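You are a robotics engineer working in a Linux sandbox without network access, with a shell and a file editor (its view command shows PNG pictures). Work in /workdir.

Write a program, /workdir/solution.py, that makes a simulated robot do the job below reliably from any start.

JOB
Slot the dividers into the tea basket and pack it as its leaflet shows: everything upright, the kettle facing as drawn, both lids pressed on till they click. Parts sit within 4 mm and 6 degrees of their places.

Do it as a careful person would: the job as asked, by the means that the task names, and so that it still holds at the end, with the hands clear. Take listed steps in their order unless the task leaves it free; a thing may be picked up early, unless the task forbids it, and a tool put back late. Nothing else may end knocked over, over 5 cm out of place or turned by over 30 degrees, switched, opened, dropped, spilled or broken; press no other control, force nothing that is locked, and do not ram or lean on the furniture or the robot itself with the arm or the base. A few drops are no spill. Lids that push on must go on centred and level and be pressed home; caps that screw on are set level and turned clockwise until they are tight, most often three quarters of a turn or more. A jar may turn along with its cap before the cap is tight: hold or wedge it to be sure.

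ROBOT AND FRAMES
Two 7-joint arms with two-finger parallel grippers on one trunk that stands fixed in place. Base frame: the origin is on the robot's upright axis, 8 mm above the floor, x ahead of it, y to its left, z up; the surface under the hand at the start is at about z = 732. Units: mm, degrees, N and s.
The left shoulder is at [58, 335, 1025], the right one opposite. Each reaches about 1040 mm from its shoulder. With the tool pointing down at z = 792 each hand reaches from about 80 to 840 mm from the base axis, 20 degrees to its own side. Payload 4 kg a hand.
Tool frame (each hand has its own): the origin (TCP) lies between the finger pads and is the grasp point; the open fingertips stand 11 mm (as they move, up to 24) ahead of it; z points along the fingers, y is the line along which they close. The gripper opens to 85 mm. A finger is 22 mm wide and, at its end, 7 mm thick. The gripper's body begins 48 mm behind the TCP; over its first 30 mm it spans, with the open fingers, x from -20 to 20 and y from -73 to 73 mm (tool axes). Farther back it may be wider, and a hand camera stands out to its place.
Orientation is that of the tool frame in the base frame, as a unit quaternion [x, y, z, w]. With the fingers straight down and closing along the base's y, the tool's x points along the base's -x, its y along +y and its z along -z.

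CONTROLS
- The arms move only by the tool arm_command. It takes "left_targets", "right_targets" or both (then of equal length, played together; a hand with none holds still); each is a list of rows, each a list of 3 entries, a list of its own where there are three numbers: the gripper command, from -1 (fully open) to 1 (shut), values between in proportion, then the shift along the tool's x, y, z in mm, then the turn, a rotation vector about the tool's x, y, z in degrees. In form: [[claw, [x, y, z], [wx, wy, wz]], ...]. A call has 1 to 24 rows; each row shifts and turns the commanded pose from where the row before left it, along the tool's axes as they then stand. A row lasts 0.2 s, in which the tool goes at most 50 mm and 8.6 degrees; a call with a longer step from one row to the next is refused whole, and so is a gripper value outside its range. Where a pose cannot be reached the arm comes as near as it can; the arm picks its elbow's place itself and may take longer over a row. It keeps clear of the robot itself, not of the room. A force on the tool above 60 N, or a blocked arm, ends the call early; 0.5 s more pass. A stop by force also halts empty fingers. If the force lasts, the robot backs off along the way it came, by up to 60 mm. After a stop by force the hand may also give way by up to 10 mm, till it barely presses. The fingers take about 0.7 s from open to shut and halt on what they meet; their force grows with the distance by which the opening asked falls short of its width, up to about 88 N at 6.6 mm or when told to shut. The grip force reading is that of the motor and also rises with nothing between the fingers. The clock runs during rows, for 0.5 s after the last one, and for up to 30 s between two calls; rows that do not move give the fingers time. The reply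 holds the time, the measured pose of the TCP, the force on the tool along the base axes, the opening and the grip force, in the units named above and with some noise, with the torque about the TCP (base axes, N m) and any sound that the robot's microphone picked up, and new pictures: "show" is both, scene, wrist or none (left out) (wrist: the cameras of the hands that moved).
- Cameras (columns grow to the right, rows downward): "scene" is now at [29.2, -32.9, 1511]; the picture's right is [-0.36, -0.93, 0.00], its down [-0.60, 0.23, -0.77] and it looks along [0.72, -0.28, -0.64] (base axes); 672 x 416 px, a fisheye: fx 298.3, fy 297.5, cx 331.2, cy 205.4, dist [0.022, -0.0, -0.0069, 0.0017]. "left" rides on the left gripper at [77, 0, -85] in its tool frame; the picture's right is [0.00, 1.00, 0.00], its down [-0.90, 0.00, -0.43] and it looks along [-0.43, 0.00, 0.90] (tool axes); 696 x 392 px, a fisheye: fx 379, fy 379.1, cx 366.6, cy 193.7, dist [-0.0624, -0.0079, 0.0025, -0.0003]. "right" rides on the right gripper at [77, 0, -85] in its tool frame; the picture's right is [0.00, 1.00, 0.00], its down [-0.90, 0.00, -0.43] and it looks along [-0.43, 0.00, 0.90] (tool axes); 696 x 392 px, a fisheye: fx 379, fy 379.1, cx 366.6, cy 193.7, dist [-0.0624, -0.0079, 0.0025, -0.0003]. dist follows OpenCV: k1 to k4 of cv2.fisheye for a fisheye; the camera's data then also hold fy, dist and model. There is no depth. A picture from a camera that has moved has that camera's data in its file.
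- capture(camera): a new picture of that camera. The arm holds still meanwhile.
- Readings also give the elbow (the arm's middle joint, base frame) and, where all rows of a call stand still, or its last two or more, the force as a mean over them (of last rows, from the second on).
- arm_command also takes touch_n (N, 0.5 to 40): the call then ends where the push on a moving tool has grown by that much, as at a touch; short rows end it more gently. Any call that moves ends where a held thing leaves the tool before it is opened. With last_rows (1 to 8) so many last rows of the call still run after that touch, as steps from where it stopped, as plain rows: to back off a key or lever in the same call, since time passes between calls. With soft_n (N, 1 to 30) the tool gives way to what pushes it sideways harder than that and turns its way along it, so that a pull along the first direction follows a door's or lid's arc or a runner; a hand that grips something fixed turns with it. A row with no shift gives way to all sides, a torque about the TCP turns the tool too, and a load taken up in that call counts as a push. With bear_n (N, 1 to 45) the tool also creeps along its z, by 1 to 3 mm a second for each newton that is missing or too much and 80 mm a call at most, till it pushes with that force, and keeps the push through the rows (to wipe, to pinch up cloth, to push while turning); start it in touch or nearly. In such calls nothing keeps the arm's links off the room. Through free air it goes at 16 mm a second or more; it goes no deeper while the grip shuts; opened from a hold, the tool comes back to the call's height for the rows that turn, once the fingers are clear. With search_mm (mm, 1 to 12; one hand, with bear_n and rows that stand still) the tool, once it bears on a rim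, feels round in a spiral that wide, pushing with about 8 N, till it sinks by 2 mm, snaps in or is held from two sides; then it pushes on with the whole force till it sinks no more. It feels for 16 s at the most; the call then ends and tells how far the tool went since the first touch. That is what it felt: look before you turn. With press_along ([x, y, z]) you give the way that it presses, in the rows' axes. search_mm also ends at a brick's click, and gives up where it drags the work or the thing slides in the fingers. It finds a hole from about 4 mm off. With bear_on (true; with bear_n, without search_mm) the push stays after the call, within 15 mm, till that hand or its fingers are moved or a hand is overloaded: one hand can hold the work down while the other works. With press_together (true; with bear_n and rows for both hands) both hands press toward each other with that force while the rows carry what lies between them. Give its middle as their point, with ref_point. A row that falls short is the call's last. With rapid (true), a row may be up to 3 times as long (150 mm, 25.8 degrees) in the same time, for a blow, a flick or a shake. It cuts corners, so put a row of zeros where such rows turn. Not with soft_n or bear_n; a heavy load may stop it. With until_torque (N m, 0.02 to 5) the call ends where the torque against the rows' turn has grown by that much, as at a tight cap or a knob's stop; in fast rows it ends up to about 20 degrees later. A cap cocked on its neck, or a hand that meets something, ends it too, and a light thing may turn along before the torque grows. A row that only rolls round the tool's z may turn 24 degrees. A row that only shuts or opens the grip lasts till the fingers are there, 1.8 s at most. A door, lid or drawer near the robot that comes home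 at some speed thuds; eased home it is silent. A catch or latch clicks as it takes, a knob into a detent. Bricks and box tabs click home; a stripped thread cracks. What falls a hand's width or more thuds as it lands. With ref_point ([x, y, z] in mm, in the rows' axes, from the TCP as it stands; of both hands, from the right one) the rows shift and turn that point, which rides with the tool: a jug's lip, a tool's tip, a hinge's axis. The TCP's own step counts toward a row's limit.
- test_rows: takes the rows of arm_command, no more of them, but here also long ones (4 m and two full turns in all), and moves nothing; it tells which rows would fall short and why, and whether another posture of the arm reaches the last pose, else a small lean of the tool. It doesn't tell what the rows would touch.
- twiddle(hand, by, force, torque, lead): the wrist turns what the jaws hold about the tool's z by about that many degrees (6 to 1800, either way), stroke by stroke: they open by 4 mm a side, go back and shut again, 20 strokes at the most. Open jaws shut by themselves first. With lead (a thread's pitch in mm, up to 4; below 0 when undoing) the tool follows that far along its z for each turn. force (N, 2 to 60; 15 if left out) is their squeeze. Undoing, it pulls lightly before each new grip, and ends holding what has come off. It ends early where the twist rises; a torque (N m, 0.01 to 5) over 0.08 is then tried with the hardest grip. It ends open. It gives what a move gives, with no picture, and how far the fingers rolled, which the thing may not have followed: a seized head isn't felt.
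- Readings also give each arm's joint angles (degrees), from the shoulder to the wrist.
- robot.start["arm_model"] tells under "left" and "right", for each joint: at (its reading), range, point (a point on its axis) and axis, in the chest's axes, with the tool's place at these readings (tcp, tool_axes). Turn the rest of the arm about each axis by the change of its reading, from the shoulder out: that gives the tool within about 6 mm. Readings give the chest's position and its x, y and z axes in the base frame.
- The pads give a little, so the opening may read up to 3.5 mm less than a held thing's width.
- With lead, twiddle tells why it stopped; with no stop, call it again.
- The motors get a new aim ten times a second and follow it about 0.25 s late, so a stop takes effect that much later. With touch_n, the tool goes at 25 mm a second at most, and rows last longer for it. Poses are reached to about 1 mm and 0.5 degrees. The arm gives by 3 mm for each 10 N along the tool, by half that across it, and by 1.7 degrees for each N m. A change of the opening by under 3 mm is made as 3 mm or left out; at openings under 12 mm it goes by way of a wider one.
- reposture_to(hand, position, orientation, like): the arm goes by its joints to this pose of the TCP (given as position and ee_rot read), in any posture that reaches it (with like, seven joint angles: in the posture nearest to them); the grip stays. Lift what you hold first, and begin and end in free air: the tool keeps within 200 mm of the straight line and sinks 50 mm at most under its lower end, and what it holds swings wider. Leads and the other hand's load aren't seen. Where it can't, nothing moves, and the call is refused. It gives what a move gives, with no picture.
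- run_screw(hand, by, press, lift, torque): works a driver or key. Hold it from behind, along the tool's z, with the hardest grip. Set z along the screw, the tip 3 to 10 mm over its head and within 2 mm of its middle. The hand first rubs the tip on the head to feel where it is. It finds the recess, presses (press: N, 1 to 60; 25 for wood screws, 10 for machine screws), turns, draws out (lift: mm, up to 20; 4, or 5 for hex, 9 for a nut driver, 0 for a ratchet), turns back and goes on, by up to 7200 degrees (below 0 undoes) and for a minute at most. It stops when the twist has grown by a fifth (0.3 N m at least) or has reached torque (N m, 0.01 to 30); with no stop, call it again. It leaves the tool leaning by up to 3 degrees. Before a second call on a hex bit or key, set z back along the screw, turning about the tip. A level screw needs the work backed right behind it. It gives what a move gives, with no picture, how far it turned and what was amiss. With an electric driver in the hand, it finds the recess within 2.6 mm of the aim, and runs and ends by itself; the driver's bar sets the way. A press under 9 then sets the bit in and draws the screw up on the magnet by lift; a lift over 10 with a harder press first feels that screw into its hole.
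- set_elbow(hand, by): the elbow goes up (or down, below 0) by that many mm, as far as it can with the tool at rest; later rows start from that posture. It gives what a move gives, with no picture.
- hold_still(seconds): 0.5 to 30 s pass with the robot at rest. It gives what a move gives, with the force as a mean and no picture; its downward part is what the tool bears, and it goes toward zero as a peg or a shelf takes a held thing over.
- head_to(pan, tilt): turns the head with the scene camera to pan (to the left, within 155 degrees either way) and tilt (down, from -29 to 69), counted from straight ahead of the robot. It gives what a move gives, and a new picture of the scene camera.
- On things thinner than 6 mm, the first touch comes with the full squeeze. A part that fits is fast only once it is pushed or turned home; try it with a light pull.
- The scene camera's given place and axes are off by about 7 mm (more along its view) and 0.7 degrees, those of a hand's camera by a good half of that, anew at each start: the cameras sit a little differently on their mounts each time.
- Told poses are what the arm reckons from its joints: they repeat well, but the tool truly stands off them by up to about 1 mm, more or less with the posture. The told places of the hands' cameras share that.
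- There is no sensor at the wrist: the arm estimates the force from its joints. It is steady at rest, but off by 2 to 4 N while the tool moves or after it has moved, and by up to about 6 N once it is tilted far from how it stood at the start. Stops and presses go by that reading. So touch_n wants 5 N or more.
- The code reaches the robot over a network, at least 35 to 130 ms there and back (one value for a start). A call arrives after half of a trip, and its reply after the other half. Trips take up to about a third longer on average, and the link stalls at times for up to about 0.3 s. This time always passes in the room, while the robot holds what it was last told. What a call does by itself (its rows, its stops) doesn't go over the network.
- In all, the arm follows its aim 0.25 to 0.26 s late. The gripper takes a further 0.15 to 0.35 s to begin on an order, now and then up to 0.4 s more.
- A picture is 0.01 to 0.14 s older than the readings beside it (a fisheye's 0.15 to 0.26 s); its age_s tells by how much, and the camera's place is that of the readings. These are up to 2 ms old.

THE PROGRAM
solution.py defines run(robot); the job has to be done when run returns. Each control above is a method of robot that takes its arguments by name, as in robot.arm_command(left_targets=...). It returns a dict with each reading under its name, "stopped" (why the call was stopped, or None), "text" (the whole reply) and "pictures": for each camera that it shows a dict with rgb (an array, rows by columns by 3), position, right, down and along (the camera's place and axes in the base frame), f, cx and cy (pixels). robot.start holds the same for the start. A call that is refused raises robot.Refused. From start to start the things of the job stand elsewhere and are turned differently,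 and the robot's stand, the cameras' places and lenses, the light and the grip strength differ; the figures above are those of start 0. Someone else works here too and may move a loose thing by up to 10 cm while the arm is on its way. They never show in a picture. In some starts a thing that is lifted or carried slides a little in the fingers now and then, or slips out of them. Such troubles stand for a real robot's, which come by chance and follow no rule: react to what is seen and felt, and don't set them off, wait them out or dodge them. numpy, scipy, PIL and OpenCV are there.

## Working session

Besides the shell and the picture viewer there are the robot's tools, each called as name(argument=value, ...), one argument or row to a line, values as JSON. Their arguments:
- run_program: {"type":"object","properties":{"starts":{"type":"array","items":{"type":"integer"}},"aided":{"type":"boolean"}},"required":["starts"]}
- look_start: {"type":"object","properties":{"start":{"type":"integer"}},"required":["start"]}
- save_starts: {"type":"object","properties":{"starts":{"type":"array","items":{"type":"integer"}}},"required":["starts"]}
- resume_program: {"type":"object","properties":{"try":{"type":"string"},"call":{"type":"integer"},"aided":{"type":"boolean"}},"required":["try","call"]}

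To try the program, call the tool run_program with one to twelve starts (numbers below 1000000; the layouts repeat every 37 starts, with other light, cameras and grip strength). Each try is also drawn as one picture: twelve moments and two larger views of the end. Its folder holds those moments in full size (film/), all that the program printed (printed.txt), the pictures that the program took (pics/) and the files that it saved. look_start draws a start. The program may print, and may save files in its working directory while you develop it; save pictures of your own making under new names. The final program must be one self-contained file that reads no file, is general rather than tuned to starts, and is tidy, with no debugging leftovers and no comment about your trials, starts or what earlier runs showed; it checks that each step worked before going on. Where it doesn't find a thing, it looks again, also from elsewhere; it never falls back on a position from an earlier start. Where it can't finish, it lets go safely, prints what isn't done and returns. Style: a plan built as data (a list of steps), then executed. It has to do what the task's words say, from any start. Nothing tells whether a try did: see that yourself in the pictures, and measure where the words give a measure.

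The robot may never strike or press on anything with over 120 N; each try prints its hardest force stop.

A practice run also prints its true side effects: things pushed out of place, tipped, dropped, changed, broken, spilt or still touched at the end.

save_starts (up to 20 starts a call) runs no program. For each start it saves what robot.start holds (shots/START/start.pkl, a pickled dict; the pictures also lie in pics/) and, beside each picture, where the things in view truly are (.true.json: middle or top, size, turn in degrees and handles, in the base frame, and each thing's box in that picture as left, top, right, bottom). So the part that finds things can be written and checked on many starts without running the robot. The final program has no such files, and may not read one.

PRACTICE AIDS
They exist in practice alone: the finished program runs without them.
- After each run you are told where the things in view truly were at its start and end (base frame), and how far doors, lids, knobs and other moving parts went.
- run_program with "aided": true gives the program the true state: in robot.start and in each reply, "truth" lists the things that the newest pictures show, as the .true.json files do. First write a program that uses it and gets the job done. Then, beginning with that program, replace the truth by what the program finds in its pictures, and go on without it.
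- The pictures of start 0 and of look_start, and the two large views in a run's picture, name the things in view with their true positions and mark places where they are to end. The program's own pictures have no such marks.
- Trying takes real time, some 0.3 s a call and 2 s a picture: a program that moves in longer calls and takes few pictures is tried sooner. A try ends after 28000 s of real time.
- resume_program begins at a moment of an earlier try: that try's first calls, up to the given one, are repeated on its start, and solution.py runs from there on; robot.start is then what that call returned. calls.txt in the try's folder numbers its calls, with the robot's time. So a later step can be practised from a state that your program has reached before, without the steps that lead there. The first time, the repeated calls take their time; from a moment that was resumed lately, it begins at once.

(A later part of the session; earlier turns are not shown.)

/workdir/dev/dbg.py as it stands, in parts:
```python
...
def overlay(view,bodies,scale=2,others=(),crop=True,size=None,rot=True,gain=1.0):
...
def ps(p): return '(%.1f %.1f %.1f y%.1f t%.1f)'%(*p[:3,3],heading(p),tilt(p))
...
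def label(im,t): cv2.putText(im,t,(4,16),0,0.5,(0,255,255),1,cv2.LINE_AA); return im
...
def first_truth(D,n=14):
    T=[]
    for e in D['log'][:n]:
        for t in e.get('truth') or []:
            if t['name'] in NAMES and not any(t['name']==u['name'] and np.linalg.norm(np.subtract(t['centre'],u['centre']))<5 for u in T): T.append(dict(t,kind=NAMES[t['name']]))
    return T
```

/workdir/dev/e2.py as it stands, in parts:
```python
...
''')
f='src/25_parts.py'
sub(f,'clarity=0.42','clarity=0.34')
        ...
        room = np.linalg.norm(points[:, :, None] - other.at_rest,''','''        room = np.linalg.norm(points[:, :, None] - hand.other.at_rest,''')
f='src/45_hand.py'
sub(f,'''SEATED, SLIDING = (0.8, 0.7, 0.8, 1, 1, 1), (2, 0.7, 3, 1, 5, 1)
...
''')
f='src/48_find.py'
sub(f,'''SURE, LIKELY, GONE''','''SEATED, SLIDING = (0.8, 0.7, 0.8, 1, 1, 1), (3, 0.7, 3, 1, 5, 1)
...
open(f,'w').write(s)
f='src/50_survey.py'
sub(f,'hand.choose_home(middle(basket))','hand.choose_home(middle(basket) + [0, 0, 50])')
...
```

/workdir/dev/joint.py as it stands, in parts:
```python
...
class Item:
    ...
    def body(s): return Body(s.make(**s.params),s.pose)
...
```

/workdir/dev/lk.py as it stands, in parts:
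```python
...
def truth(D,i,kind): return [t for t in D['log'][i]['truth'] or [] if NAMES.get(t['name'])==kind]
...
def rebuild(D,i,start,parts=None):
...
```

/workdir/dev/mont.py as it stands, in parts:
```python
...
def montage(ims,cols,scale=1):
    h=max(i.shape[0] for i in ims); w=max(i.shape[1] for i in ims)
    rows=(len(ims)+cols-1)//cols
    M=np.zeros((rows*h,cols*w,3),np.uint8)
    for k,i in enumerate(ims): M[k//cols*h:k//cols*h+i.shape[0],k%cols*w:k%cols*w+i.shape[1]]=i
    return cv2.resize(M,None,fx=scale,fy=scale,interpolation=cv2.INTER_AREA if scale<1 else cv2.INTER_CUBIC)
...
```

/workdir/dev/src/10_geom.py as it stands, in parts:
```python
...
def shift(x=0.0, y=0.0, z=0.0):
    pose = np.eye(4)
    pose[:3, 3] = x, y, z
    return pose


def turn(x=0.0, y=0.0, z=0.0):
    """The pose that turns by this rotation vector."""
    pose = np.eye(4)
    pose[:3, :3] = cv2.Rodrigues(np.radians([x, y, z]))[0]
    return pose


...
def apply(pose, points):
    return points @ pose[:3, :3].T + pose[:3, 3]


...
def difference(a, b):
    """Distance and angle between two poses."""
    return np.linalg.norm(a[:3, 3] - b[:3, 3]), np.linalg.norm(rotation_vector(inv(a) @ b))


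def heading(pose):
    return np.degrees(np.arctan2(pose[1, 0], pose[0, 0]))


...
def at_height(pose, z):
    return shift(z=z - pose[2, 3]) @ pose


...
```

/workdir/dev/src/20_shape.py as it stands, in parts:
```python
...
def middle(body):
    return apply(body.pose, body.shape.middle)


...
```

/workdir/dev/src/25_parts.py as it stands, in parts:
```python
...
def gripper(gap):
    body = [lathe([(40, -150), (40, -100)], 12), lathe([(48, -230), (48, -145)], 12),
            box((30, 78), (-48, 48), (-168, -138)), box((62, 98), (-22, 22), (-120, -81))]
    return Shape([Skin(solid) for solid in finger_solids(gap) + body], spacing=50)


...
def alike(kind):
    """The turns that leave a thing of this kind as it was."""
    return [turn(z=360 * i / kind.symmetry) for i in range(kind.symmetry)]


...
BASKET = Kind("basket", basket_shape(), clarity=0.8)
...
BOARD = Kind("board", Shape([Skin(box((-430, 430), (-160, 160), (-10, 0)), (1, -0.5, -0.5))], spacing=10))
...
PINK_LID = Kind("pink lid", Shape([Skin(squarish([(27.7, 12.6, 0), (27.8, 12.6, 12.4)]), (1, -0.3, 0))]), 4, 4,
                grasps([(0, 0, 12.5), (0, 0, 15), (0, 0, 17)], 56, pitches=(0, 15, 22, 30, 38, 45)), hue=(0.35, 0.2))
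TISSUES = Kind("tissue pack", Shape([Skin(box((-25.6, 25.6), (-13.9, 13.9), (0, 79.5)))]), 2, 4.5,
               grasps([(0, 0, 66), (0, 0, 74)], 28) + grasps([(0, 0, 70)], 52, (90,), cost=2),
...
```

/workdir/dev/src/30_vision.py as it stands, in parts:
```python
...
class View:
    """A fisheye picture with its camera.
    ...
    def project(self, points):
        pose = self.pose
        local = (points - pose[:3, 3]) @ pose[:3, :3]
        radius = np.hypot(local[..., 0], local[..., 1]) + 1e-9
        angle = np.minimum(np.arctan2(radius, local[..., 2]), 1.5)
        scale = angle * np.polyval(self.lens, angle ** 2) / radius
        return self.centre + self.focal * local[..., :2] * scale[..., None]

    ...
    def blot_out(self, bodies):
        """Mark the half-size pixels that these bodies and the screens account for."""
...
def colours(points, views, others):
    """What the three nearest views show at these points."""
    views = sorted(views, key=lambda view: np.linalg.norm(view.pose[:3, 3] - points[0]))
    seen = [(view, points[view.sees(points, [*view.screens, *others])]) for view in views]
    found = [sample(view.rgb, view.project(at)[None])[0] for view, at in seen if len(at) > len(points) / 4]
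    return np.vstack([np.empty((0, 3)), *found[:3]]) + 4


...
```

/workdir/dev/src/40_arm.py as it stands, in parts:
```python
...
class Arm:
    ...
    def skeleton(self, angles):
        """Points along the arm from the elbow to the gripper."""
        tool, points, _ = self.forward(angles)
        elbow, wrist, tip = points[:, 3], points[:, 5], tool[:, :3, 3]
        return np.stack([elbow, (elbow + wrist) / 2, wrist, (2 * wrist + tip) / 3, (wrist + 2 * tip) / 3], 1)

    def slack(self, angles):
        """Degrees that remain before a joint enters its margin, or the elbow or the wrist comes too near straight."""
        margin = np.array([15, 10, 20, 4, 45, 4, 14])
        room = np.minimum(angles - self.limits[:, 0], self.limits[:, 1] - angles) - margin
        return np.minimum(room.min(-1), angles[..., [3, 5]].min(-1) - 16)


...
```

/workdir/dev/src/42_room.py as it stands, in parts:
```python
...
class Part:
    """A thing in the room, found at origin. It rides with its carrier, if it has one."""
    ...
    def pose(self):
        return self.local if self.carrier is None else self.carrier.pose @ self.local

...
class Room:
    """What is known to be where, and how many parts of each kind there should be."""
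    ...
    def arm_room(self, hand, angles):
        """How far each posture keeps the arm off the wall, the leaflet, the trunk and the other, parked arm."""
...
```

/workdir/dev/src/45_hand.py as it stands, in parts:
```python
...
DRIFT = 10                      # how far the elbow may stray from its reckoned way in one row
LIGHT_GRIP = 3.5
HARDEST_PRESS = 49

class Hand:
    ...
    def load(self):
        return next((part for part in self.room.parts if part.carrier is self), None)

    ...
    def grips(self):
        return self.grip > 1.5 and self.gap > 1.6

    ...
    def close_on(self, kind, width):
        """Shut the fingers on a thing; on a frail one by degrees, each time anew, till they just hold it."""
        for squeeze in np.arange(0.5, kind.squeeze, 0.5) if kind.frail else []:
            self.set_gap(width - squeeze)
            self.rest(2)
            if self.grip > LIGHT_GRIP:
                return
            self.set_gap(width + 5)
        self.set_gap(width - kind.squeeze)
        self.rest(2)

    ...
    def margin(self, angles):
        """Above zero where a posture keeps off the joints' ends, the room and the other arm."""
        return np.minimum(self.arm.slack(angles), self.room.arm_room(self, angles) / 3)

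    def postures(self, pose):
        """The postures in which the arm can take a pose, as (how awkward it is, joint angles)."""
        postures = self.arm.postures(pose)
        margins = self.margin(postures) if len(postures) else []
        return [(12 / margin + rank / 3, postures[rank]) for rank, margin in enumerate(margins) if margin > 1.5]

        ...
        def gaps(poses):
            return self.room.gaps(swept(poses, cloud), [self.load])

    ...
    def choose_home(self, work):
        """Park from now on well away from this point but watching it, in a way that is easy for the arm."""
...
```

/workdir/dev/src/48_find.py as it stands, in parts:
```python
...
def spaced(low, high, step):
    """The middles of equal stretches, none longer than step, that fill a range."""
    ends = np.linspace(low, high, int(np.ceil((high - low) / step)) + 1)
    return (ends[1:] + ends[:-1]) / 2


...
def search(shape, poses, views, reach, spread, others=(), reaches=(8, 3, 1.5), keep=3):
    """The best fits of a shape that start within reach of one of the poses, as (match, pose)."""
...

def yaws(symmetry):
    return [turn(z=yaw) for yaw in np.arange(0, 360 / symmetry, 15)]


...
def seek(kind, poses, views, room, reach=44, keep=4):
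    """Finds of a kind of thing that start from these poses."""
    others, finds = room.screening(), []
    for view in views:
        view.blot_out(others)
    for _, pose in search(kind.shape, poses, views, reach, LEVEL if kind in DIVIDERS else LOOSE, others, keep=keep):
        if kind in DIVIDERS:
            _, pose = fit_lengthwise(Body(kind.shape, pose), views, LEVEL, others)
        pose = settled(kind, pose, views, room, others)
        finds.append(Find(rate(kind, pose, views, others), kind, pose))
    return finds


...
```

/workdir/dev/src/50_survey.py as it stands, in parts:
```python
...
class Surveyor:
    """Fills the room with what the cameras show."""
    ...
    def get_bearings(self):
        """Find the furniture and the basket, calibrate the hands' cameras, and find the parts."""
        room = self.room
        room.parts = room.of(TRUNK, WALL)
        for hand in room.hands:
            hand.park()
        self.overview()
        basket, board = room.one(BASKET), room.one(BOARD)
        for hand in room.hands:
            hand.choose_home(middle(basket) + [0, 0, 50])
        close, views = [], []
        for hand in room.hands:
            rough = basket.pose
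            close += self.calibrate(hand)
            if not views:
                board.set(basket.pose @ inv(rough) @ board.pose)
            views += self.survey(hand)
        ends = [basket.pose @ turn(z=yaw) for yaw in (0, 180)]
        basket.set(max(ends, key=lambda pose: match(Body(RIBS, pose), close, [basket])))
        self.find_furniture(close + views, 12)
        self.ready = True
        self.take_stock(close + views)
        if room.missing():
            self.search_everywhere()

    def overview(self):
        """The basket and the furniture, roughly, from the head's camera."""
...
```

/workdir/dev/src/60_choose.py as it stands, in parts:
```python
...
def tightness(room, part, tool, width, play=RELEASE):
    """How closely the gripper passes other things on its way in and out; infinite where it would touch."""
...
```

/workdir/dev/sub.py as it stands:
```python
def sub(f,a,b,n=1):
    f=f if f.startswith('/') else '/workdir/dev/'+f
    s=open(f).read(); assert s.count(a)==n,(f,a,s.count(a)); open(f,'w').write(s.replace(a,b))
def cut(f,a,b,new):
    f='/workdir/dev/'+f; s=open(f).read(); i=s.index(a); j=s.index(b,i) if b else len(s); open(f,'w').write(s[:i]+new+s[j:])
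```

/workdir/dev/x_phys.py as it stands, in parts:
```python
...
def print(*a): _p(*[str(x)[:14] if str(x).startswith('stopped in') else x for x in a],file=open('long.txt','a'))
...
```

```bash
cd /workdir/dev; python - <<'E'
from sub import *
sub('src/45_hand.py','for squeeze in np.arange(0.5, kind.squeeze, 0.5) if kind.frail else []:','for squeeze in LIGHT_SQUEEZES if kind.frail else ():')
sub('src/45_hand.py','LIGHT_GRIP = 3.5\n','LIGHT_GRIP = 1.8\nLIGHT_SQUEEZES = (0.5, 0.7, 0.7, 0.8, 0.8, 0.9, 0.9, 1, 1, 1, 1.1, 1.1)\n')
sub('src/45_hand.py','self.grip > 1.5 and','self.grip > 0.8 and')
sub('src/25_parts.py','(0, 79.5)))]), 2, 4.5,','(0, 79.5)))]), 2, 1.3,')
E
for s in 40 46 57 58 61 67 68 69; do grep -m1 "gap" ../runs/023_start$s/long.txt; done
cat > t.py <<'E'
from lk import *
D=load('023_start49'); i=len(D['log'])-1; room,h=rebuild(D,i,49,D['parts'])
for x in room.hands: x.choose_home(middle(room.one(BASKET))+[0,0,50])
for x in room.hands: x.at_rest=x.arm.skeleton(min(x.postures(x.lookout),key=lambda p:p[0])[1][None])[0]
part=room.one(PINK_LID); print(ps(part.pose),part.pose[:3,2],middle(part),truth(D,i,'pink lid'),ps(room.one(BOARD).pose))
for hold in part.kind.top_grasps:
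  for s in alike(part.kind)[:2]:
    t=part.pose@s@hold.pose; ti=tightness(room,part,t,hold.width)
    out=[]
    for h in room.hands:
     for p in (shift(z=60)@t,t,t@shift(z=-60)):
        P=h.arm.postures(p); m=h.margin(P) if len(P) else []; 
        out.append((h.arm.slack(P[[np.argmax(m)]])[0].round(),room.arm_room(h,P[[np.argmax(m)]])[0].round()) if len(P) else None)
    if abs(hold.pose[2,3]-25)<1.2 :
        g=room.gaps(apply(t,gripper(64).cloud),[part])
        print('%.1f'%hold.cost,ps(t),'%.1f'%ti,[(p.kind.name,int(x)) for p,x in zip(room.parts,g) if x<5],np.array([o or (-99,-99) for o in out]).ravel())
E
python t.py | head -40; grep -n "pink" ../runs/023_start49/long.txt | head -8;  grep -n "pink" ../runs/021_start49/long.txt | head -3
```

```text
c132    gap 2.8 grip 45
c79    gap 2.9 grip 37
c104    gap 2.8 grip 57
c136    gap 2.9 grip 87
c76    gap 2.9 grip 69
c130    gap 2.8 grip 34
c111    gap 2.8 grip 64
c125    gap 2.9 grip 30
(323.2 -108.0 755.4 y-108.4 t13.3) [-0.22 -0.06  0.97] [ 321.82 -108.33  761.43] [{'name': 'pink tub lid', 'centre': [321.0, -109.0, 763.0], 'size': [56.0, 56.0, 13.0], 'yaw': 160.0, 'tilt': 13, 'foot_top_z': [747.0, 778.0]}] (401.4 17.4 758.1 y-87.4 t0.0)
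1.0 (317.7 -109.5 779.7 y71.6 t166.7) inf [('board', -4)] [45. 40. 22. 50. 45. 38.  8. 61.  5. 61.  6. 48.]
1.0 (317.7 -109.5 779.7 y160.1 t166.7) inf [('board', -3)] [14. 40. 28. 59. 15. 38.  8. 61.  5. 61.  6. 48.]
4.0 (316.9 -111.9 779.1 y74.7 t155.0) inf [('board', -4), ('table', 2)] [ 35. -25.  22.   8.  33. -34.  -5.  30.  -9.  38. -10.  20.]
4.0 (320.1 -110.3 779.9 y162.1 t171.6) inf [('board', -1)] [16. 28. 26. 46. 16. 20. 16. 54. 13. 41. 15. 46.]
4.0 (318.5 -107.0 779.7 y68.7 t166.8) inf [('board', -4)] [30. 80. 13. 53. 30. 81. 22. 90. 19. 90. 22. 82.]
4.0 (315.3 -108.6 778.9 y158.0 t153.0) inf [('board', -4), ('table', 4)] [ 22. -13.   8. -13.  15. -40.  -2. -13.  -0. -13. -10. -40.]
5.4 (316.6 -112.9 778.5 y76.3 t148.6) inf [('board', -3), ('table', 2)] [ 30. -43.  -0.  -0.  33. -46. -11.   9. -14.  29. -17.   9.]
5.4 (321.3 -110.7 779.7 y163.0 t166.8) inf [('board', -3)] [21. 36. 21. 54. 21. 32. 19. 92. 17. 62. 20. 84.]
5.4 (319.0 -105.9 779.5 y67.4 t162.0) inf [('board', -4), ('table', 4)] [ 29.  78.  15.  50.  26.  78.  28. 104.  26. 104.  30.  99.]
5.4 (314.4 -108.2 778.3 y156.8 t146.2) inf [('board', -4), ('table', 4)] [ 13. -44.  -1. -44.  13. -72.  -8. -44.  -8. -44.  -7. -73.]
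8.0 (315.9 -114.2 779.7 y78.5 t141.1) inf [('board', -4), ('table', 3)] [ 28. -47.  -1.   2.  23. -38. -17. -31. -19. -11. -24. -34.]
8.0 (322.1 -111.2 781.3 y164.2 t159.7) inf [('board', -2)] [ 30.  53.  33.  73.  27.  57.  25.  86.  17. 105.  26.  78.]
8.0 (319.1 -104.8 781.0 y65.7 t155.2) inf [('board', -4), ('table', 4)] [ 25.  72.  21.  43.  21.  90.  35. 120.  33. 120.  38. 118.]
8.0 (312.9 -107.8 779.4 y155.1 t138.4) inf [('board', -4)] [   4.  -77.   -9.  -77.    5. -102.  -12.  -77.  -17.  -77.   -8. -102.]
9.6 (315.8 -115.3 778.8 y81.1 t133.4) inf [('board', -4), ('table', 3)] [ -7. -31.   0. -11.  -4. -22. -22. -65. -23.  14. -29.   9.]
9.6 (323.4 -111.5 780.8 y165.4 t152.1) inf [('board', -3)] [ 21.  80.  27. 101.  16.  92.  26.  84.  25.  98.  24.  76.]
9.6 (319.6 -103.7 780.4 y63.8 t147.9) inf [('board', -4), ('table', 4)] [ 21.  78.  20.  67.  17.  84.  41. 115.  40. 124.  39. 116.]
9.6 (312.0 -107.4 778.4 y153.1 t130.5) inf [("robot's trunk", -11), ('board', -4)] [  -6. -106.  -13. -106.   -4. -139.   -6. -106.  -24. -106.   -2. -139.]
11.0 (315.6 -116.1 777.9 y84.1 t126.6) inf [('board', -4), ('table', 3)] [ -4.  -6.  -6.  -6. -11. -29. -24.   7. -21.  -1. -27. -72.]
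11.0 (324.4 -111.8 780.2 y166.6 t145.3) inf [('board', -3)] [ 12. 107.  18. 122.   5. 124.  20.  84.  18.  95.  18.  76.]
11.0 (320.1 -102.8 779.7 y61.9 t141.3) inf [('board', -4), ('table', 3)] [ 19.  93.  19. 112.  16. 124.  36. 106.  43. 104.  33. 109.]
11.0 (311.3 -107.1 777.5 y150.7 t123.6) inf [("robot's trunk", -23), ('board', -4), ('table', -9)] [ -13. -127.  -19. -127.  -10. -176.   -6. -127.  -11. -127.    2. -176.]
11:c79    seek pink lid 228 0.81 0.81 0.80 0.00
19:c88    seek pink lid 1 1.09
20:c88   add pink lid (323.1 -108.1 755.4 y-108.4 t13.3)
21:c88   examine pink lid 0.81 (322.7 -108.1 755.6 y-108.2 t13.4) True 16
42:c140    refit pink lid [17, 18, 19, 20] True m0.50 d0.8/0.1 
127:c406 STEP pink lid t1000
128:c406 TROUBLE advance there is no way to move the pink lid
133:c422    refit pink lid [72, 73, 74] True m0.70 d0.9/0.0 
11:c66    seek pink lid 228 0.88 0.88 0.88 0.00
19:c75    seek pink lid 1 1.14
20:c75   add pink lid (323.0 -108.0 755.3 y-19.9 t13.7)
```

```bash
cd /workdir/dev; cat > t.py <<'E'
from lk import *
for d in sorted(glob.glob('/workdir/runs/01[78]*')+glob.glob('/workdir/runs/02[013]*')):
    try: D=load(os.path.basename(d))
    except Exception: continue
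    T=first_truth(D,20); P={n:p for n,p,h in D['log'][20]['parts']} if len(D['log'])>20 and 'parts' in D['log'][20] else None
    if not P: continue
    b=[t for t in T if t['kind']=='board']; l=[t for t in T if t['kind']=='leaflet']; k=[t for t in T if t['kind']=='basket']
    if not b: continue
    B=shift(*b[0]['centre'])@shift(z=5)@turn(z=b[0]['yaw']); e=inv(B)@P['board']; w=inv(B)@P['wall']
    print(d[-11:],e[:3,3].round(),round(heading(e),1),'wall',w[0,3].round(),round(heading(w)),'basket',apply(inv(B),np.array(k[0]['centre']))[:2].round(),k[0]['yaw']-b[0]['yaw'],'leaf',l and (middle(Body(LEAFLET.shape,P['leaflet']))-l[0]['centre'])[:2].round())
E
python t.py; ls ../runs/023_start49/pics | head -3
```

```text
/017_start0 [ 0. -0.  0.] 0.3 wall 594.0 0 basket [15. 35.] 0.0 leaf [-25.   1.]
017_start15 [1. 0. 1.] 0.1 wall 606.0 -3 basket [15. 35.] 0.0 leaf [-25.   3.]
/017_start2 [-0.  1.  1.] 0.0 wall 598.0 -3 basket [15. 35.] 0.0 leaf [-25.  -3.]
/017_start5 [-1. -0. -0.] -0.0 wall 633.0 -4 basket [15. 34.] 0.0 leaf [-25.  -4.]
/018_start0 [ 0. -0.  0.] 0.2 wall 594.0 0 basket [15. 35.] 0.0 leaf [-25.   0.]
018_start15 [1. 0. 1.] 0.2 wall 606.0 -3 basket [15. 35.] 0.0 leaf [-25.   3.]
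018_start27 [-7. -0. -1.] 0.1 wall 594.0 0 basket [24. 72.] 182.0 leaf [-24.  -2.]
/018_start3 [-0.  1. -0.] -0.3 wall 598.0 -3 basket [25. 62.] 2.0 leaf [-23.   8.]
/018_start5 [-1. -1.  0.] -0.0 wall 627.0 -1 basket [15. 34.] 0.0 leaf [-25.  -4.]
/018_start8 [ 0.  1. -0.] 0.0 wall 610.0 -1 basket [15. 35.] 0.0 leaf [-23.  -7.]
/020_start0 [ 0. -0.  0.] 0.2 wall 594.0 0 basket [15. 35.] 0.0 leaf [-25.   1.]
020_start16 [ 0.  0. -0.] -0.4 wall 596.0 -3 basket [15. 35.] 0.0 leaf [-25.   2.]
020_start22 [0. 0. 0.] 0.5 wall 624.0 -1 basket [31. 39.] -6.0 leaf [-24.   4.]
020_start34 [ 0.  1. -0.] 0.1 wall 594.0 0 basket [15. 35.] 0.0 leaf [-20. -11.]
020_start36 [0. 0. 1.] -0.1 wall 600.0 -4 basket [15. 35.] 0.0 leaf [-23.  -7.]
020_start43 [-0.  0.  1.] 0.5 wall 601.0 0 basket [15. 35.] 0.0 leaf [-26.   3.]
020_start48 [ 0. -0. -0.] 0.3 wall 603.0 -4 basket [16. 35.] 0.0 leaf [-24.   0.]
020_start60 [-1. -0.  0.] -0.3 wall 598.0 -3 basket [15. 35.] 0.0 leaf [-27.   1.]
021_start22 [0. 0. 1.] 0.5 wall 624.0 -1 basket [31. 39.] -6.0 leaf [-24.   4.]
021_start34 [ 0.  1. -0.] 0.1 wall 594.0 0 basket [15. 35.] 0.0 leaf [-20. -12.]
021_start49 [ -0. -76.  -1.] -2.5 wall 559.0 -6 basket [15. 35.] 0.0 leaf [-21.  -5.]
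021_start50 [1. 0. 1.] 0.5 wall 604.0 -4 basket [15. 35.] 0.0 leaf [-25.   3.]
021_start56 [-1. -0.  0.] 0.4 wall 580.0 -1 basket [14. 35.] 0.0 leaf [-24.   1.]
021_start57 [ 1.  0. -0.] -0.0 wall 607.0 0 basket [14. 35.] 0.0 leaf [-26.   3.]
021_start65 [-1. -0.  1.] 0.6 wall 601.0 -1 basket [15. 36.] 0.0 leaf [-23.  11.]
021_start66 [-0.  0. -1.] 0.5 wall 600.0 -1 basket [15. 35.] 0.0 leaf [-24.  -5.]
021_start69 [-1. -0.  0.] -0.1 wall 602.0 -1 basket [15. 35.] 0.0 leaf [-24.   4.]
021_start70 [-0.  1. -0.] 0.1 wall 611.0 0 basket [15. 35.] 0.0 leaf [-23.   2.]
023_start40 [-1.  0.  1.] -0.3 wall 605.0 -1 basket [25. 62.] 2.0 leaf [-24.   8.]
023_start46 [-1.  0.  1.] -0.1 wall 634.0 -2 basket [15. 34.] 0.0 leaf [-25.   0.]
023_start49 [  0. -76.  -1.] -2.4 wall 560.0 -6 basket [15. 35.] 0.0 leaf [-22.  -5.]
023_start54 [ 1. -0. -0.] 0.1 wall 616.0 -1 basket [15. 35.] 0.0 leaf [-24. -10.]
023_start57 [1. 0. 0.] -0.0 wall 607.0 0 basket [14. 35.] 0.0 leaf [-25.   3.]
023_start58 [-2.  1. -1.] -0.3 wall 607.0 -3 basket [15. 35.] 0.0 leaf [-23.  -1.]
023_start61 [1. 0. 1.] 0.5 wall 596.0 -2 basket [14. 35.] 0.0 leaf [-24.  -1.]
023_start67 [0. 1. 0.] 0.2 wall 598.0 -3 basket [15. 36.] 0.0 leaf [-24.  -2.]
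023_start68 [-1.  1.  0.] 0.0 wall 634.0 -4 basket [ 7. 59.] 0.0 leaf [-23.  -6.]
023_start69 [-0. -0.  0.] -0.0 wall 602.0 -1 basket [15. 35.] 0.0 leaf [-24.   4.]
000_left.json
000_left.png
000_right.json
```

```bash
cd /workdir/dev; ls ../runs/023_start49/pics | grep scene; cat > t.py <<'E'
from lk import *
def scene(r):
    f=sorted(glob.glob('/workdir/runs/%s/pics/*_scene.png'%r))[1]; j=json.load(open(f[:-3]+'json')); j['rgb']=cv2.imread(f)[...,::-1].copy(); v=View(j,np.eye(4)); v.raw=j['rgb']; return v
if __name__=='__main__':
  view=scene('023_start49'); view.blot_out([])
  poses = [shift(x, y, 745) @ turn(z=yaw) for x in spaced(350, 850, 100) for y in spaced(-300, 300, 100) for yaw in range(-180, 0, 6)]
  score, pose = search(BASKET.shape, poses, [view], 52, (5, 5, 8, 0, 0, 3), reaches=(12, 6, 3))[0]; print(score,ps(pose)); basket=Part(BASKET,pose); view.blot_out([basket])
  poses = [shift(x, y, 0) @ shift(*pose[:3, 3]) @ turn(z=yaw) for x in (-100, 0, 100) for y in (-100, 0, 100) for yaw in range(-130, -50, 2)]
  F=search(BOARD.shape, poses, [view], 52, (5, 5, 0, 0, 0, 1), [basket], (12, 6, 3),keep=8)
  for s,p in F: print('%.2f'%s,ps(p))
  cv2.imwrite('/workdir/v/a.png',overlay(view,[Body(BOARD.shape,F[0][1])],1.6,crop=False,rot=False))
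E
python t.py
```

```text
000_scene.json
000_scene.png
004_scene.json
004_scene.png
0.47295610719955733 (528.8 2.7 752.1 y-86.6 t0.0)
0.40 (412.7 9.0 752.1 y-88.6 t0.0)
0.39 (415.6 -112.4 752.1 y-88.6 t0.0)
0.38 (489.8 12.5 752.1 y-86.5 t0.0)
0.37 (411.7 53.1 752.1 y-88.6 t0.0)
0.34 (488.1 40.4 752.1 y-86.5 t0.0)
0.33 (496.1 -90.1 752.1 y-86.5 t0.0)
0.29 (483.4 115.7 752.1 y-86.5 t0.0)
0.17 (474.3 7.2 752.1 y-89.9 t0.0)
```

View /workdir/v/a.png

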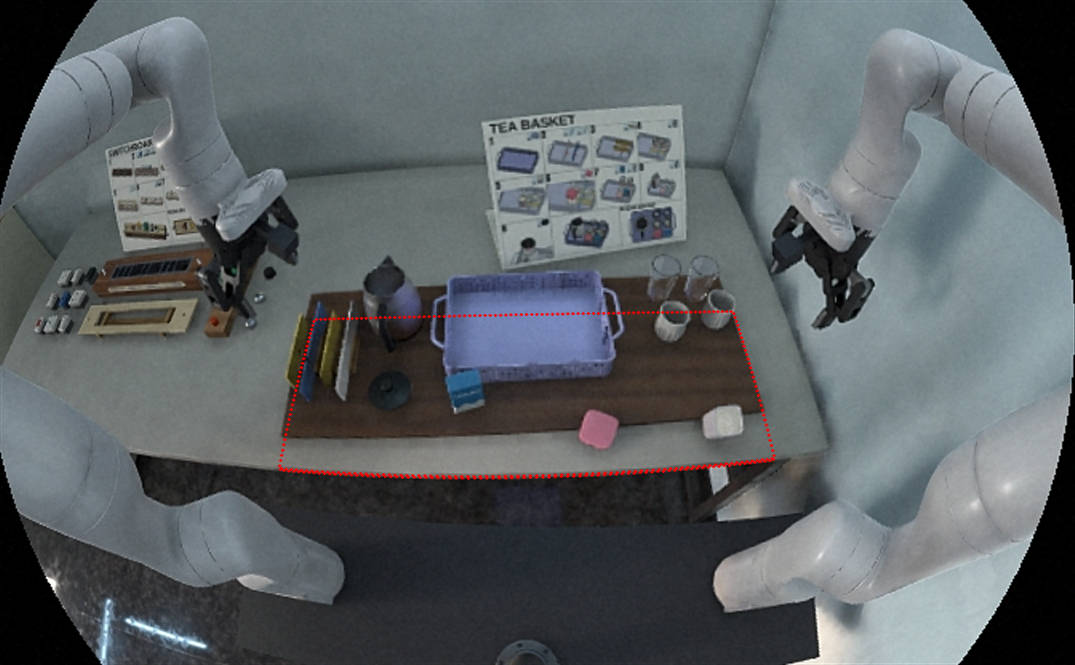

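```bash
cd /workdir/dev; python - <<'E'
from sub import *
sub('src/48_find.py','''def yaws(symmetry):''','''def stands_out(body, views, others):
    """How much more the colours just beyond a flat body's top differ from its usual one than those along its rim."""
    top = body.shape.points[body.shape.points[:, 2] == 0]
    rim, beyond = (np.log(colours(apply(body.pose, top + margin * top / (top.max(0) + 1)), views, others))
                   for margin in (-12, 22))
    if min(len(rim), len(beyond)) == 0:
        return 0.0
    off_rim, off_beyond = (np.linalg.norm(these - np.median(rim, 0), axis=1) for these in (rim, beyond))
    limit = np.median(off_beyond) / 2
    return np.mean(off_beyond > limit) - np.mean(off_rim > limit)


def yaws(symmetry):''')
E
cat > ev5.py <<'E'
from lk import *
def scene(r):
    f=sorted(glob.glob('/workdir/runs/%s/pics/*_scene.png'%r))[1]; j=json.load(open(f[:-3]+'json')); j['rgb']=cv2.imread(f)[...,::-1].copy(); v=View(j,np.eye(4)); v.raw=j['rgb']; return v
seen=set()
for d in sorted(glob.glob('/workdir/runs/01[578]*')+glob.glob('/workdir/runs/02[013]*')):
  r=os.path.basename(d); st=int(r.split('start')[1])
  if st in seen or st%2!=int(sys.argv[1]): continue
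  seen.add(st); D=load(r); b=[t for t in first_truth(D,20) if t['kind']=='board']; k=[t for t in first_truth(D,20) if t['kind']=='basket']
  if not b: continue
  view=scene(r); view.blot_out([])
  poses = [shift(x, y, 745) @ turn(z=yaw) for x in spaced(350, 850, 100) for y in spaced(-300, 300, 100) for yaw in range(-180, 0, 6)]
  F = search(BASKET.shape, poses, [view], 52, (5, 5, 8, 0, 0, 3), reaches=(12, 6, 3)); score,pose=F[0]; basket=Part(BASKET,pose); view.blot_out([basket])
  second=max([s for s,p in F if difference(p,pose)[0]>15],default=0)
  off=middle(basket)-k[0]['centre']; B=shift(*off)@shift(*b[0]['centre'])@shift(z=5)@turn(z=b[0]['yaw'])
  poses = [shift(x, y, 0) @ shift(*pose[:3, 3]) @ turn(z=yaw) for x in (-100, 0, 100) for y in (-100, 0, 100) for yaw in range(-130, -50, 2)]
  F=search(BOARD.shape, poses, [view], 52, (5, 5, 0, 0, 0, 1), [basket], (12, 6, 3),keep=10)
  R=sorted([(difference(p,B)[0],s,stands_out(Body(BOARD.shape,p),[view],[basket])) for s,p in F]); W=[x for x in R if x[0]>14]
  print(st,'basket %.2f/%.2f'%(score,second),off.round(),'right %.0f %.2f %.2f'%R[0],'| wrong edge %.0f %.2f %.2f'%max(W,key=lambda x:x[1]),'| wrong sum %.0f %.2f %.2f'%max(W,key=lambda x:x[1]+x[2]),flush=True)
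E
export OMP_NUM_THREADS=1; python ev5.py 0 > o1.txt 2>&1 & python ev5.py 1 > o2.txt 2>&1; wait; cat o1.txt o2.txt
```

```text
Traceback (most recent call last):
  File "/workdir/dev/ev5.py", line 10, in <module>
    view=scene(r); view.blot_out([])
  File "/workdir/dev/ev5.py", line 3, in scene
    f=sorted(glob.glob('/workdir/runs/%s/pics/*_scene.png'%r))[1]; j=json.load(open(f[:-3]+'json')); j['rgb']=cv2.imread(f)[...,::-1].copy(); v=View(j,np.eye(4)); v.raw=j['rgb']; return v
      ~~~~~~~~~~~~~~~~~~~~~~~~~~~~~~~~~~~~~~~~~~~~~~~~~~~~~~~~^^^
IndexError: list index out of range
Traceback (most recent call last):
  File "/workdir/dev/ev5.py", line 10, in <module>
    view=scene(r); view.blot_out([])
  File "/workdir/dev/ev5.py", line 3, in scene
    f=sorted(glob.glob('/workdir/runs/%s/pics/*_scene.png'%r))[1]; j=json.load(open(f[:-3]+'json')); j['rgb']=cv2.imread(f)[...,::-1].copy(); v=View(j,np.eye(4)); v.raw=j['rgb']; return v
      ~~~~~~~~~~~~~~~~~~~~~~~~~~~~~~~~~~~~~~~~~~~~~~~~~~~~~~~~^^^
IndexError: list index out of range
```

```bash
cd /workdir/dev; ls ../runs/*/pics/*_scene.png | grep -v 000_ | awk -F/ '{print $3}' | tr '\n' ' '; df -h /workdir | tail -1; ls ../runs/020_start0; sed -i "s/  if st in seen or/  if len(glob.glob(d+'\/pics\/*_scene.png'))<2 or st in seen or/" ev5.py; export OMP_NUM_THREADS=1; python ev5.py 0 > o1.txt 2>&1 & python ev5.py 1 > o2.txt 2>&1; wait; cat o1.txt o2.txt
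```

```text
018_start0 018_start15 018_start27 018_start3 018_start5 018_start8 020_start0 020_start16 020_start22 020_start34 020_start36 020_start43 020_start48 020_start60 021_start22 021_start34 021_start49 021_start50 021_start56 021_start57 021_start65 021_start66 021_start69 021_start70 023_start40 023_start46 023_start49 023_start54 023_start57 023_start58 023_start61 023_start67 023_start68 023_start69 /dev/vda        252G  4.1G   78G   6% /
calls.txt
film
film.png
log.pkl
long.txt
pics
printed.txt
solution.py
0 basket 0.61/0.41 [-13. -10.  -1.] right 3 0.42 0.68 | wrong edge 68 0.33 0.45 | wrong sum 39 0.31 0.48
8 basket 0.60/0.20 [-1.  8. 13.] right 4 0.46 0.69 | wrong edge 56 0.39 0.44 | wrong sum 56 0.39 0.44
16 basket 0.42/0.25 [19. -1. -7.] right 16 0.39 0.61 | wrong edge 16 0.39 0.61 | wrong sum 16 0.39 0.61
22 basket 0.57/0.18 [ 2. 12.  8.] right 5 0.45 0.68 | wrong edge 99 0.33 0.28 | wrong sum 179 0.33 0.31
34 basket 0.52/0.17 [ 2.  7. 12.] right 3 0.52 0.77 | wrong edge 61 0.41 0.50 | wrong sum 44 0.40 0.52
36 basket 0.53/0.24 [4. 3. 3.] right 1 0.49 0.74 | wrong edge 32 0.41 0.55 | wrong sum 32 0.41 0.55
48 basket 0.59/0.00 [-4.  1.  0.] right 3 0.51 0.80 | wrong edge 65 0.43 0.48 | wrong sum 25 0.40 0.67
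60 basket 0.51/0.28 [ 16.   7. -12.] right 2 0.42 0.68 | wrong edge 34 0.38 0.60 | wrong sum 34 0.38 0.60
50 basket 0.59/0.35 [14. 14.  3.] right 5 0.49 0.83 | wrong edge 32 0.42 0.54 | wrong sum 32 0.42 0.54
56 basket 0.58/0.32 [-2.  9.  5.] right 3 0.41 0.75 | wrong edge 15 0.39 0.63 | wrong sum 15 0.39 0.63
66 basket 0.48/0.16 [-1.  4. -0.] right 3 0.47 0.80 | wrong edge 45 0.34 0.46 | wrong sum 114 0.34 0.54
70 basket 0.55/0.28 [-1.  4. 13.] right 3 0.46 0.84 | wrong edge 62 0.37 0.48 | wrong sum 31 0.36 0.50
40 basket 0.55/0.00 [-0.  9. -8.] right 3 0.38 0.69 | wrong edge 152 0.33 0.30 | wrong sum 152 0.33 0.30
46 basket 0.54/0.34 [  9.   1. -13.] right 6 0.37 0.65 | wrong edge 87 0.35 0.19 | wrong sum 64 0.31 0.55
54 basket 0.60/0.38 [10.  0. -3.] right 3 0.49 0.78 | wrong edge 62 0.38 0.47 | wrong sum 62 0.38 0.47
58 basket 0.64/0.30 [-5. -0.  5.] right 6 0.47 0.78 | wrong edge 175 0.41 0.30 | wrong sum 52 0.40 0.44
68 basket 0.53/0.25 [12.  2.  3.] right 3 0.42 0.67 | wrong edge 18 0.39 0.67 | wrong sum 18 0.39 0.67
15 basket 0.54/0.36 [13.  5.  1.] right 14 0.41 0.62 | wrong edge 16 0.41 0.62 | wrong sum 16 0.41 0.62
27 basket 0.46/0.30 [ 1.  2. 12.] right 14 0.21 0.42 | wrong edge 16 0.38 0.67 | wrong sum 16 0.38 0.67
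3 basket 0.50/0.18 [20.  8.  6.] right 5 0.36 0.55 | wrong edge 97 0.30 0.04 | wrong sum 119 0.29 0.20
5 basket 0.52/0.29 [-2.  4.  6.] right 1 0.42 0.68 | wrong edge 66 0.34 0.43 | wrong sum 41 0.32 0.47
43 basket 0.57/0.38 [-0. -5. -2.] right 3 0.44 0.72 | wrong edge 149 0.38 0.38 | wrong sum 26 0.37 0.56
49 basket 0.48/0.28 [16. -9. -7.] right 4 0.38 0.68 | wrong edge 80 0.40 0.19 | wrong sum 26 0.34 0.60
57 basket 0.58/0.23 [-9. -1. 10.] right 2 0.40 0.74 | wrong edge 79 0.34 0.36 | wrong sum 199 0.32 0.50
65 basket 0.54/0.52 [11.  0.  2.] right 2 0.54 0.90 | wrong edge 16 0.47 0.74 | wrong sum 16 0.47 0.74
69 basket 0.53/0.00 [5. 9. 1.] right 6 0.39 0.68 | wrong edge 76 0.34 0.18 | wrong sum 25 0.29 0.59
61 basket 0.61/0.21 [-1. 12. -7.] right 5 0.49 0.80 | wrong edge 110 0.39 0.46 | wrong sum 40 0.38 0.48
67 basket 0.62/0.43 [-6.  3.  3.] right 2 0.54 0.76 | wrong edge 58 0.43 0.42 | wrong sum 37 0.41 0.48
```

```bash
cd /workdir/dev; python - <<'E'
from sub import *
cut('src/50_survey.py','''        view.blot_out([basket])
        poses = [shift(x, y, 0)''','''        for view in views:
            view.blot_out([basket, board])''','''        board = room.add(BOARD, shift(*pose[:3, 3]) @ turn(z=-90))
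        room.add(TABLE, board.pose, board)
        room.add(LEAFLET, board.pose, board)
        self.find_furniture([view], 40)

    def find_furniture(self, views, twist):
        """Find the board under the basket, which may be turned so far from its known pose, the wall and the leaflet."""
        room = self.room
        basket, board = room.one(BASKET), room.one(BOARD)
        for view in views:
            view.blot_out([basket])
        poses = [shift(x, y) @ at_height(board.pose, basket.pose[2, 3]) @ turn(z=yaw)
                 for x in spaced(-150, 150, 60) for y in spaced(-150, 150, 60) for yaw in range(-twist, twist + 1, 2)]
        found = search(BOARD.shape, poses, views, 32, (5, 5, 0, 0, 0, 1), [basket], (12, 4, 2), keep=10)
        board.set(max(found, key=lambda f: f[0] + stands_out(Body(BOARD.shape, f[1]), views, [basket]))[1])
''')
sub('src/50_survey.py','self.find_furniture(close + views, 12)','self.find_furniture(close + views, 2)')
cut('src/48_find.py','def stands_out','def yaws','''def stands_out(body, views, others):
    """How much more often the colour just beyond a flat body's top is unlike its usual one than that along its rim."""
    top, shares = body.shape.points[body.shape.points[:, 2] == 0], []
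    for view in views:
        rim, beyond = (np.log(colours(apply(body.pose, top + margin * top / (top.max(0) + 1)), [view], others))
                       for margin in (-12, 22))
        if len(rim) and len(beyond):
            off_rim, off_beyond = (np.linalg.norm(these - np.median(rim, 0), axis=1) for these in (rim, beyond))
            limit = np.median(off_beyond) / 2
            shares.append(np.mean(off_beyond > limit) - np.mean(off_rim > limit))
    return np.mean(shares or [0])


''')
E
cat > ev5.py <<'E'
from lk import *
def scene(r):
    f=sorted(glob.glob('/workdir/runs/%s/pics/*_scene.png'%r))[1]; j=json.load(open(f[:-3]+'json')); j['rgb']=cv2.imread(f)[...,::-1].copy(); return j
seen=set()
for d in sorted(glob.glob('/workdir/runs/018*')+glob.glob('/workdir/runs/02[013]*')):
  r=os.path.basename(d); st=int(r.split('start')[1])
  if st in seen or (st//3)%2!=int(sys.argv[1]): continue
  seen.add(st); D=load(r); b=[t for t in first_truth(D,20) if t['kind']=='board']; k=[t for t in first_truth(D,20) if t['kind']=='basket']
  class R: head_to=staticmethod(lambda **k:dict(pictures=dict(scene=scene(r))))
  room=Room(); S=Surveyor(R,room); t0=time.time(); S.overview(); t1=time.time(); basket,board=room.one(BASKET),room.one(BOARD)
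  B=shift(*b[0]['centre'])@shift(z=5)@turn(z=b[0]['yaw']); P={n:p for n,p,h in D['log'][13]['parts']}; board.set(P['basket']@inv(basket.pose)@board.pose); basket.set(P['basket']); e1=inv(B)@board.pose; w1=inv(B)@room.one(WALL).pose
  board.set(board.pose@shift(10,-70)@turn(z=2)); S.find_furniture([view(D,i) for i in range(14)],2); e2=inv(B)@board.pose; w=inv(B)@room.one(WALL).pose
  print(st,e1[:2,3].round(),round(heading(e1),1),e2[:2,3].round(),round(heading(e2),1),'wall',w1[0,3].round(),round(heading(w1)),w[0,3].round(),round(heading(w)),'t %.0f %.0f'%(t1-t0,time.time()-t1),flush=True)
E
export OMP_NUM_THREADS=1; python ev5.py 0 > o1.txt 2>&1 & python ev5.py 1 > o2.txt 2>&1; wait; cat o1.txt o2.txt
```

```text
0 [-6. -0.] 0.1 [ 0. -0.] 0.2 wall 590.0 -6 594.0 0 t 4 4
8 [-5.  0.] -0.2 [0. 1.] 0.0 wall 603.0 -1 610.0 -1 t 4 4
36 [-0.  0.] -0.6 [0. 0.] -0.1 wall 633.0 -8 600.0 -4 t 4 4
43 [-4. -0.] 0.1 [-0.  0.] 0.5 wall 600.0 -6 601.0 0 t 3 4
48 [-3. -0.] -0.3 [ 0. -0.] 0.3 wall 603.0 -5 600.0 -3 t 3 4
60 [-16.  -3.] 0.2 [-1. -0.] -0.3 wall 595.0 0 598.0 -4 t 3 4
49 [ 2. -3.] -0.2 [0. 1.] -0.4 wall 563.0 -3 560.0 -3 t 4 4
50 [-5.  0.] 0.1 [1. 0.] 0.5 wall 602.0 -6 604.0 -4 t 4 4
56 [-3. -0.] 0.4 [-1. -0.] 0.4 wall 600.0 -3 580.0 -1 t 4 4
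66 [-3. -1.] 0.6 [-0.  0.] 0.5 wall 598.0 -6 600.0 -1 t 4 4
54 [-2. -1.] -0.0 [ 1. -0.] 0.1 wall 632.0 -4 616.0 -1 t 3 4
61 [-4.  1.] 0.4 [1. 0.] 0.5 wall 588.0 -2 596.0 -2 t 4 5
67 [-1. -0.] 0.3 [0. 1.] 0.2 wall 594.0 -2 598.0 -3 t 4 4
68 [-1. -2.] 0.1 [-1.  1.] 0.0 wall 633.0 -5 634.0 -4 t 4 4
15 [-13.  -2.] 0.0 [1. 0.] 0.2 wall 631.0 -5 606.0 -3 t 3 4
27 [-16.  -3.] -0.1 [ 0. -0.] 0.1 wall 623.0 -4 594.0 0 t 4 4
3 [-7.  1.] -0.4 [-0.  1.] -0.3 wall 606.0 -4 598.0 -3 t 4 4
5 [ 1. -0.] -0.0 [-1. -1.] -0.0 wall 636.0 -7 627.0 -1 t 4 4
16 [-17.  -3.] -0.5 [0. 0.] -0.4 wall 626.0 -6 596.0 -3 t 3 4
22 [-5.  1.] 0.6 [0. 0.] 0.5 wall 640.0 -4 625.0 0 t 5 4
34 [-2.  1.] -0.1 [0. 1.] 0.1 wall 589.0 -1 594.0 0 t 3 4
57 [ 1. -1.] -0.1 [1. 0.] -0.0 wall 639.0 -6 607.0 0 t 4 4
65 [-2.  1.] 0.5 [-1. -0.] 0.6 wall 599.0 -2 601.0 -1 t 4 4
69 [-7. -0.] -0.1 [-1. -0.] -0.1 wall 593.0 -1 602.0 -1 t 4 4
70 [-3.  2.] -0.1 [-0.  1.] 0.1 wall 629.0 -3 611.0 0 t 4 5
40 [-4.  1.] -0.6 [-1.  0.] -0.3 wall 605.0 -7 605.0 -1 t 4 4
46 [-5. -2.] 0.1 [-1.  0.] -0.1 wall 639.0 -2 633.0 -2 t 4 4
58 [-7. -0.] -0.6 [-2.  1.] -0.3 wall 599.0 -3 607.0 -3 t 4 4
```

```bash
cd /workdir/dev; grep -v "seek\|refit\|add" ../runs/023_start54/long.txt | sed -n 4,14p | cut -c1-200; cat pv.py; python - <<'E'
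from lk import *
D=load('023_start54')
for i,e in enumerate(D['log'][:30]):
    if 90<e['call']<135: print(i,e['call'],[(t['centre'],t['tilt'],t['foot_top_z']) for t in truth(D,i,'white divider')])
M=pickle.load(open('../runs/023_start54/mot.pkl','rb'))[1]
for n,nm,a,r,st,t in M:
    if 99<=n<=108: print(n,t,len(a.get('left_targets',[])),r['left_position'],r['left_finger_gap'],r['left_finger_force'],st)
E
```

```text
c84 STEP white divider t458
c84  pick left cost 3.2 (456.1 387.2 761.6 y10.0 t0.0) tool (416.5 380.2 808.0 y-170.0 t180.0) -> (507.5 69.7 806.0 y-169.8 t180.0)
c103 TROUBLE pick the white divider did not come up
c103 RECOVER
c104    ! stopped in row 1 (left hand): the held thing left the tool; the commanded pose is now the measured one None
c130   examine white divider 0.54 (444.0 417.8 761.6 y9.8 t0.0) False 27
c130   examine white divider 0.54 (444.0 417.8 761.6 y9.8 t0.0) False 27
c130 EVERYWHERE ['white divider']
c170 STEP white divider t596
c170 TROUBLE advance the white divider is not to be found
c170 RECOVER
"""pv.py RUN idx.. : whole pictures with all believed parts overlaid lightly (-n: none); prints truth of KIND=.. if given"""
from lk import *
a=sys.argv[2:]; kinds=[x for x in a if not x.isdigit() and x!='-n']; D=load(sys.argv[1]); ims=[]
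for i in map(int,filter(str.isdigit,a)):
    e=D['log'][i]; v=view(D,i); im=cv2.imdecode(e['png'],1)
    for n,p,h in e['parts']:
        if n in kinds and '-n' not in a:
            for x,y in v.edges_of(Body(KINDS[n].shape,p),v.screens).pixels: im[int(y+.5),int(x+.5)]=(0,0,255) if h else (0,255,0)
    print(i,'c%d'%e['call'],e['hand'],ps(e['tool']))
    for k in kinds:
        print('   ',k,[(np.round(t['centre'],1).tolist(),t['yaw'],t['tilt']) for t in truth(D,i,k.replace('shut ',''))],'| own',[(middle(Body(KINDS[n].shape,p)).round(1).tolist(),round(heading(p),1),round(tilt(p),1)) for n,p,h in e['parts'] if n==k])
    ims.append(label(im,str(i)))
cv2.imwrite('/workdir/v/a.png',montage(ims,2,1))
20 93 [([457.0, 388.0, 784.0], 0, [762.0, 806.0])]
21 100 [([457.0, 388.0, 784.0], 0, [762.0, 806.0])]
22 112 [([448.0, 404.0, 785.0], 58, [772.0, 798.0])]
23 116 [([448.0, 404.0, 785.0], 58, [772.0, 798.0])]
24 119 [([448.0, 404.0, 785.0], 58, [772.0, 798.0])]
25 124 [([448.0, 404.0, 785.0], 58, [772.0, 798.0])]
26 127 [([448.0, 404.0, 785.0], 58, [772.0, 798.0])]
27 130 [([448.0, 404.0, 785.0], 58, [772.0, 798.0])]
28 134 [([448.0, 404.0, 785.0], 58, [772.0, 798.0])]
99 199.3 1 [417.1, 380.8, 808.3] 23.6 0.1 None
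101 200.8 1 [417.1, 380.9, 808.2] 2.8 60.0 None
102 201.7 2 [417.1, 380.9, 808.2] 2.8 60.7 None
103 203.0 4 [416.3, 380.4, 868.9] 0.0 17.6 None
104 203.4 1 [416.2, 380.4, 868.4] 0.0 52.7 stopped in row 1 (left hand): the held thing left the tool; the commanded pose is now the measured one
105 204.4 1 [416.4, 380.4, 868.5] 8.0 0.1 None
106 205.7 4 [416.3, 380.3, 929.0] 8.0 0.0 None
107 207.5 1 [416.3, 380.5, 928.3] 85.2 0.0 None
108 208.2 0 [416.3, 380.5, 928.3] 85.2 0.0 None
```

```bash
cd /workdir/dev; python - <<'E'
from lk import *
D=load('023_start54'); ims=[]
for i in (22,23,24,25,26,27):
    v=view(D,i); c=v.project(np.array([448,420,780.])); r=105 if i<25 else 135; s=400/(2*r)
    ims.append(label(cv2.warpAffine(v.raw[...,::-1],np.array([[s,0,200-c[0]*s],[0,s,200-c[1]*s]]),(400,400),flags=cv2.INTER_CUBIC),str(i)))
cv2.imwrite('/workdir/v/a.png',montage(ims,3,1))
E
```

```text
(no output)
```

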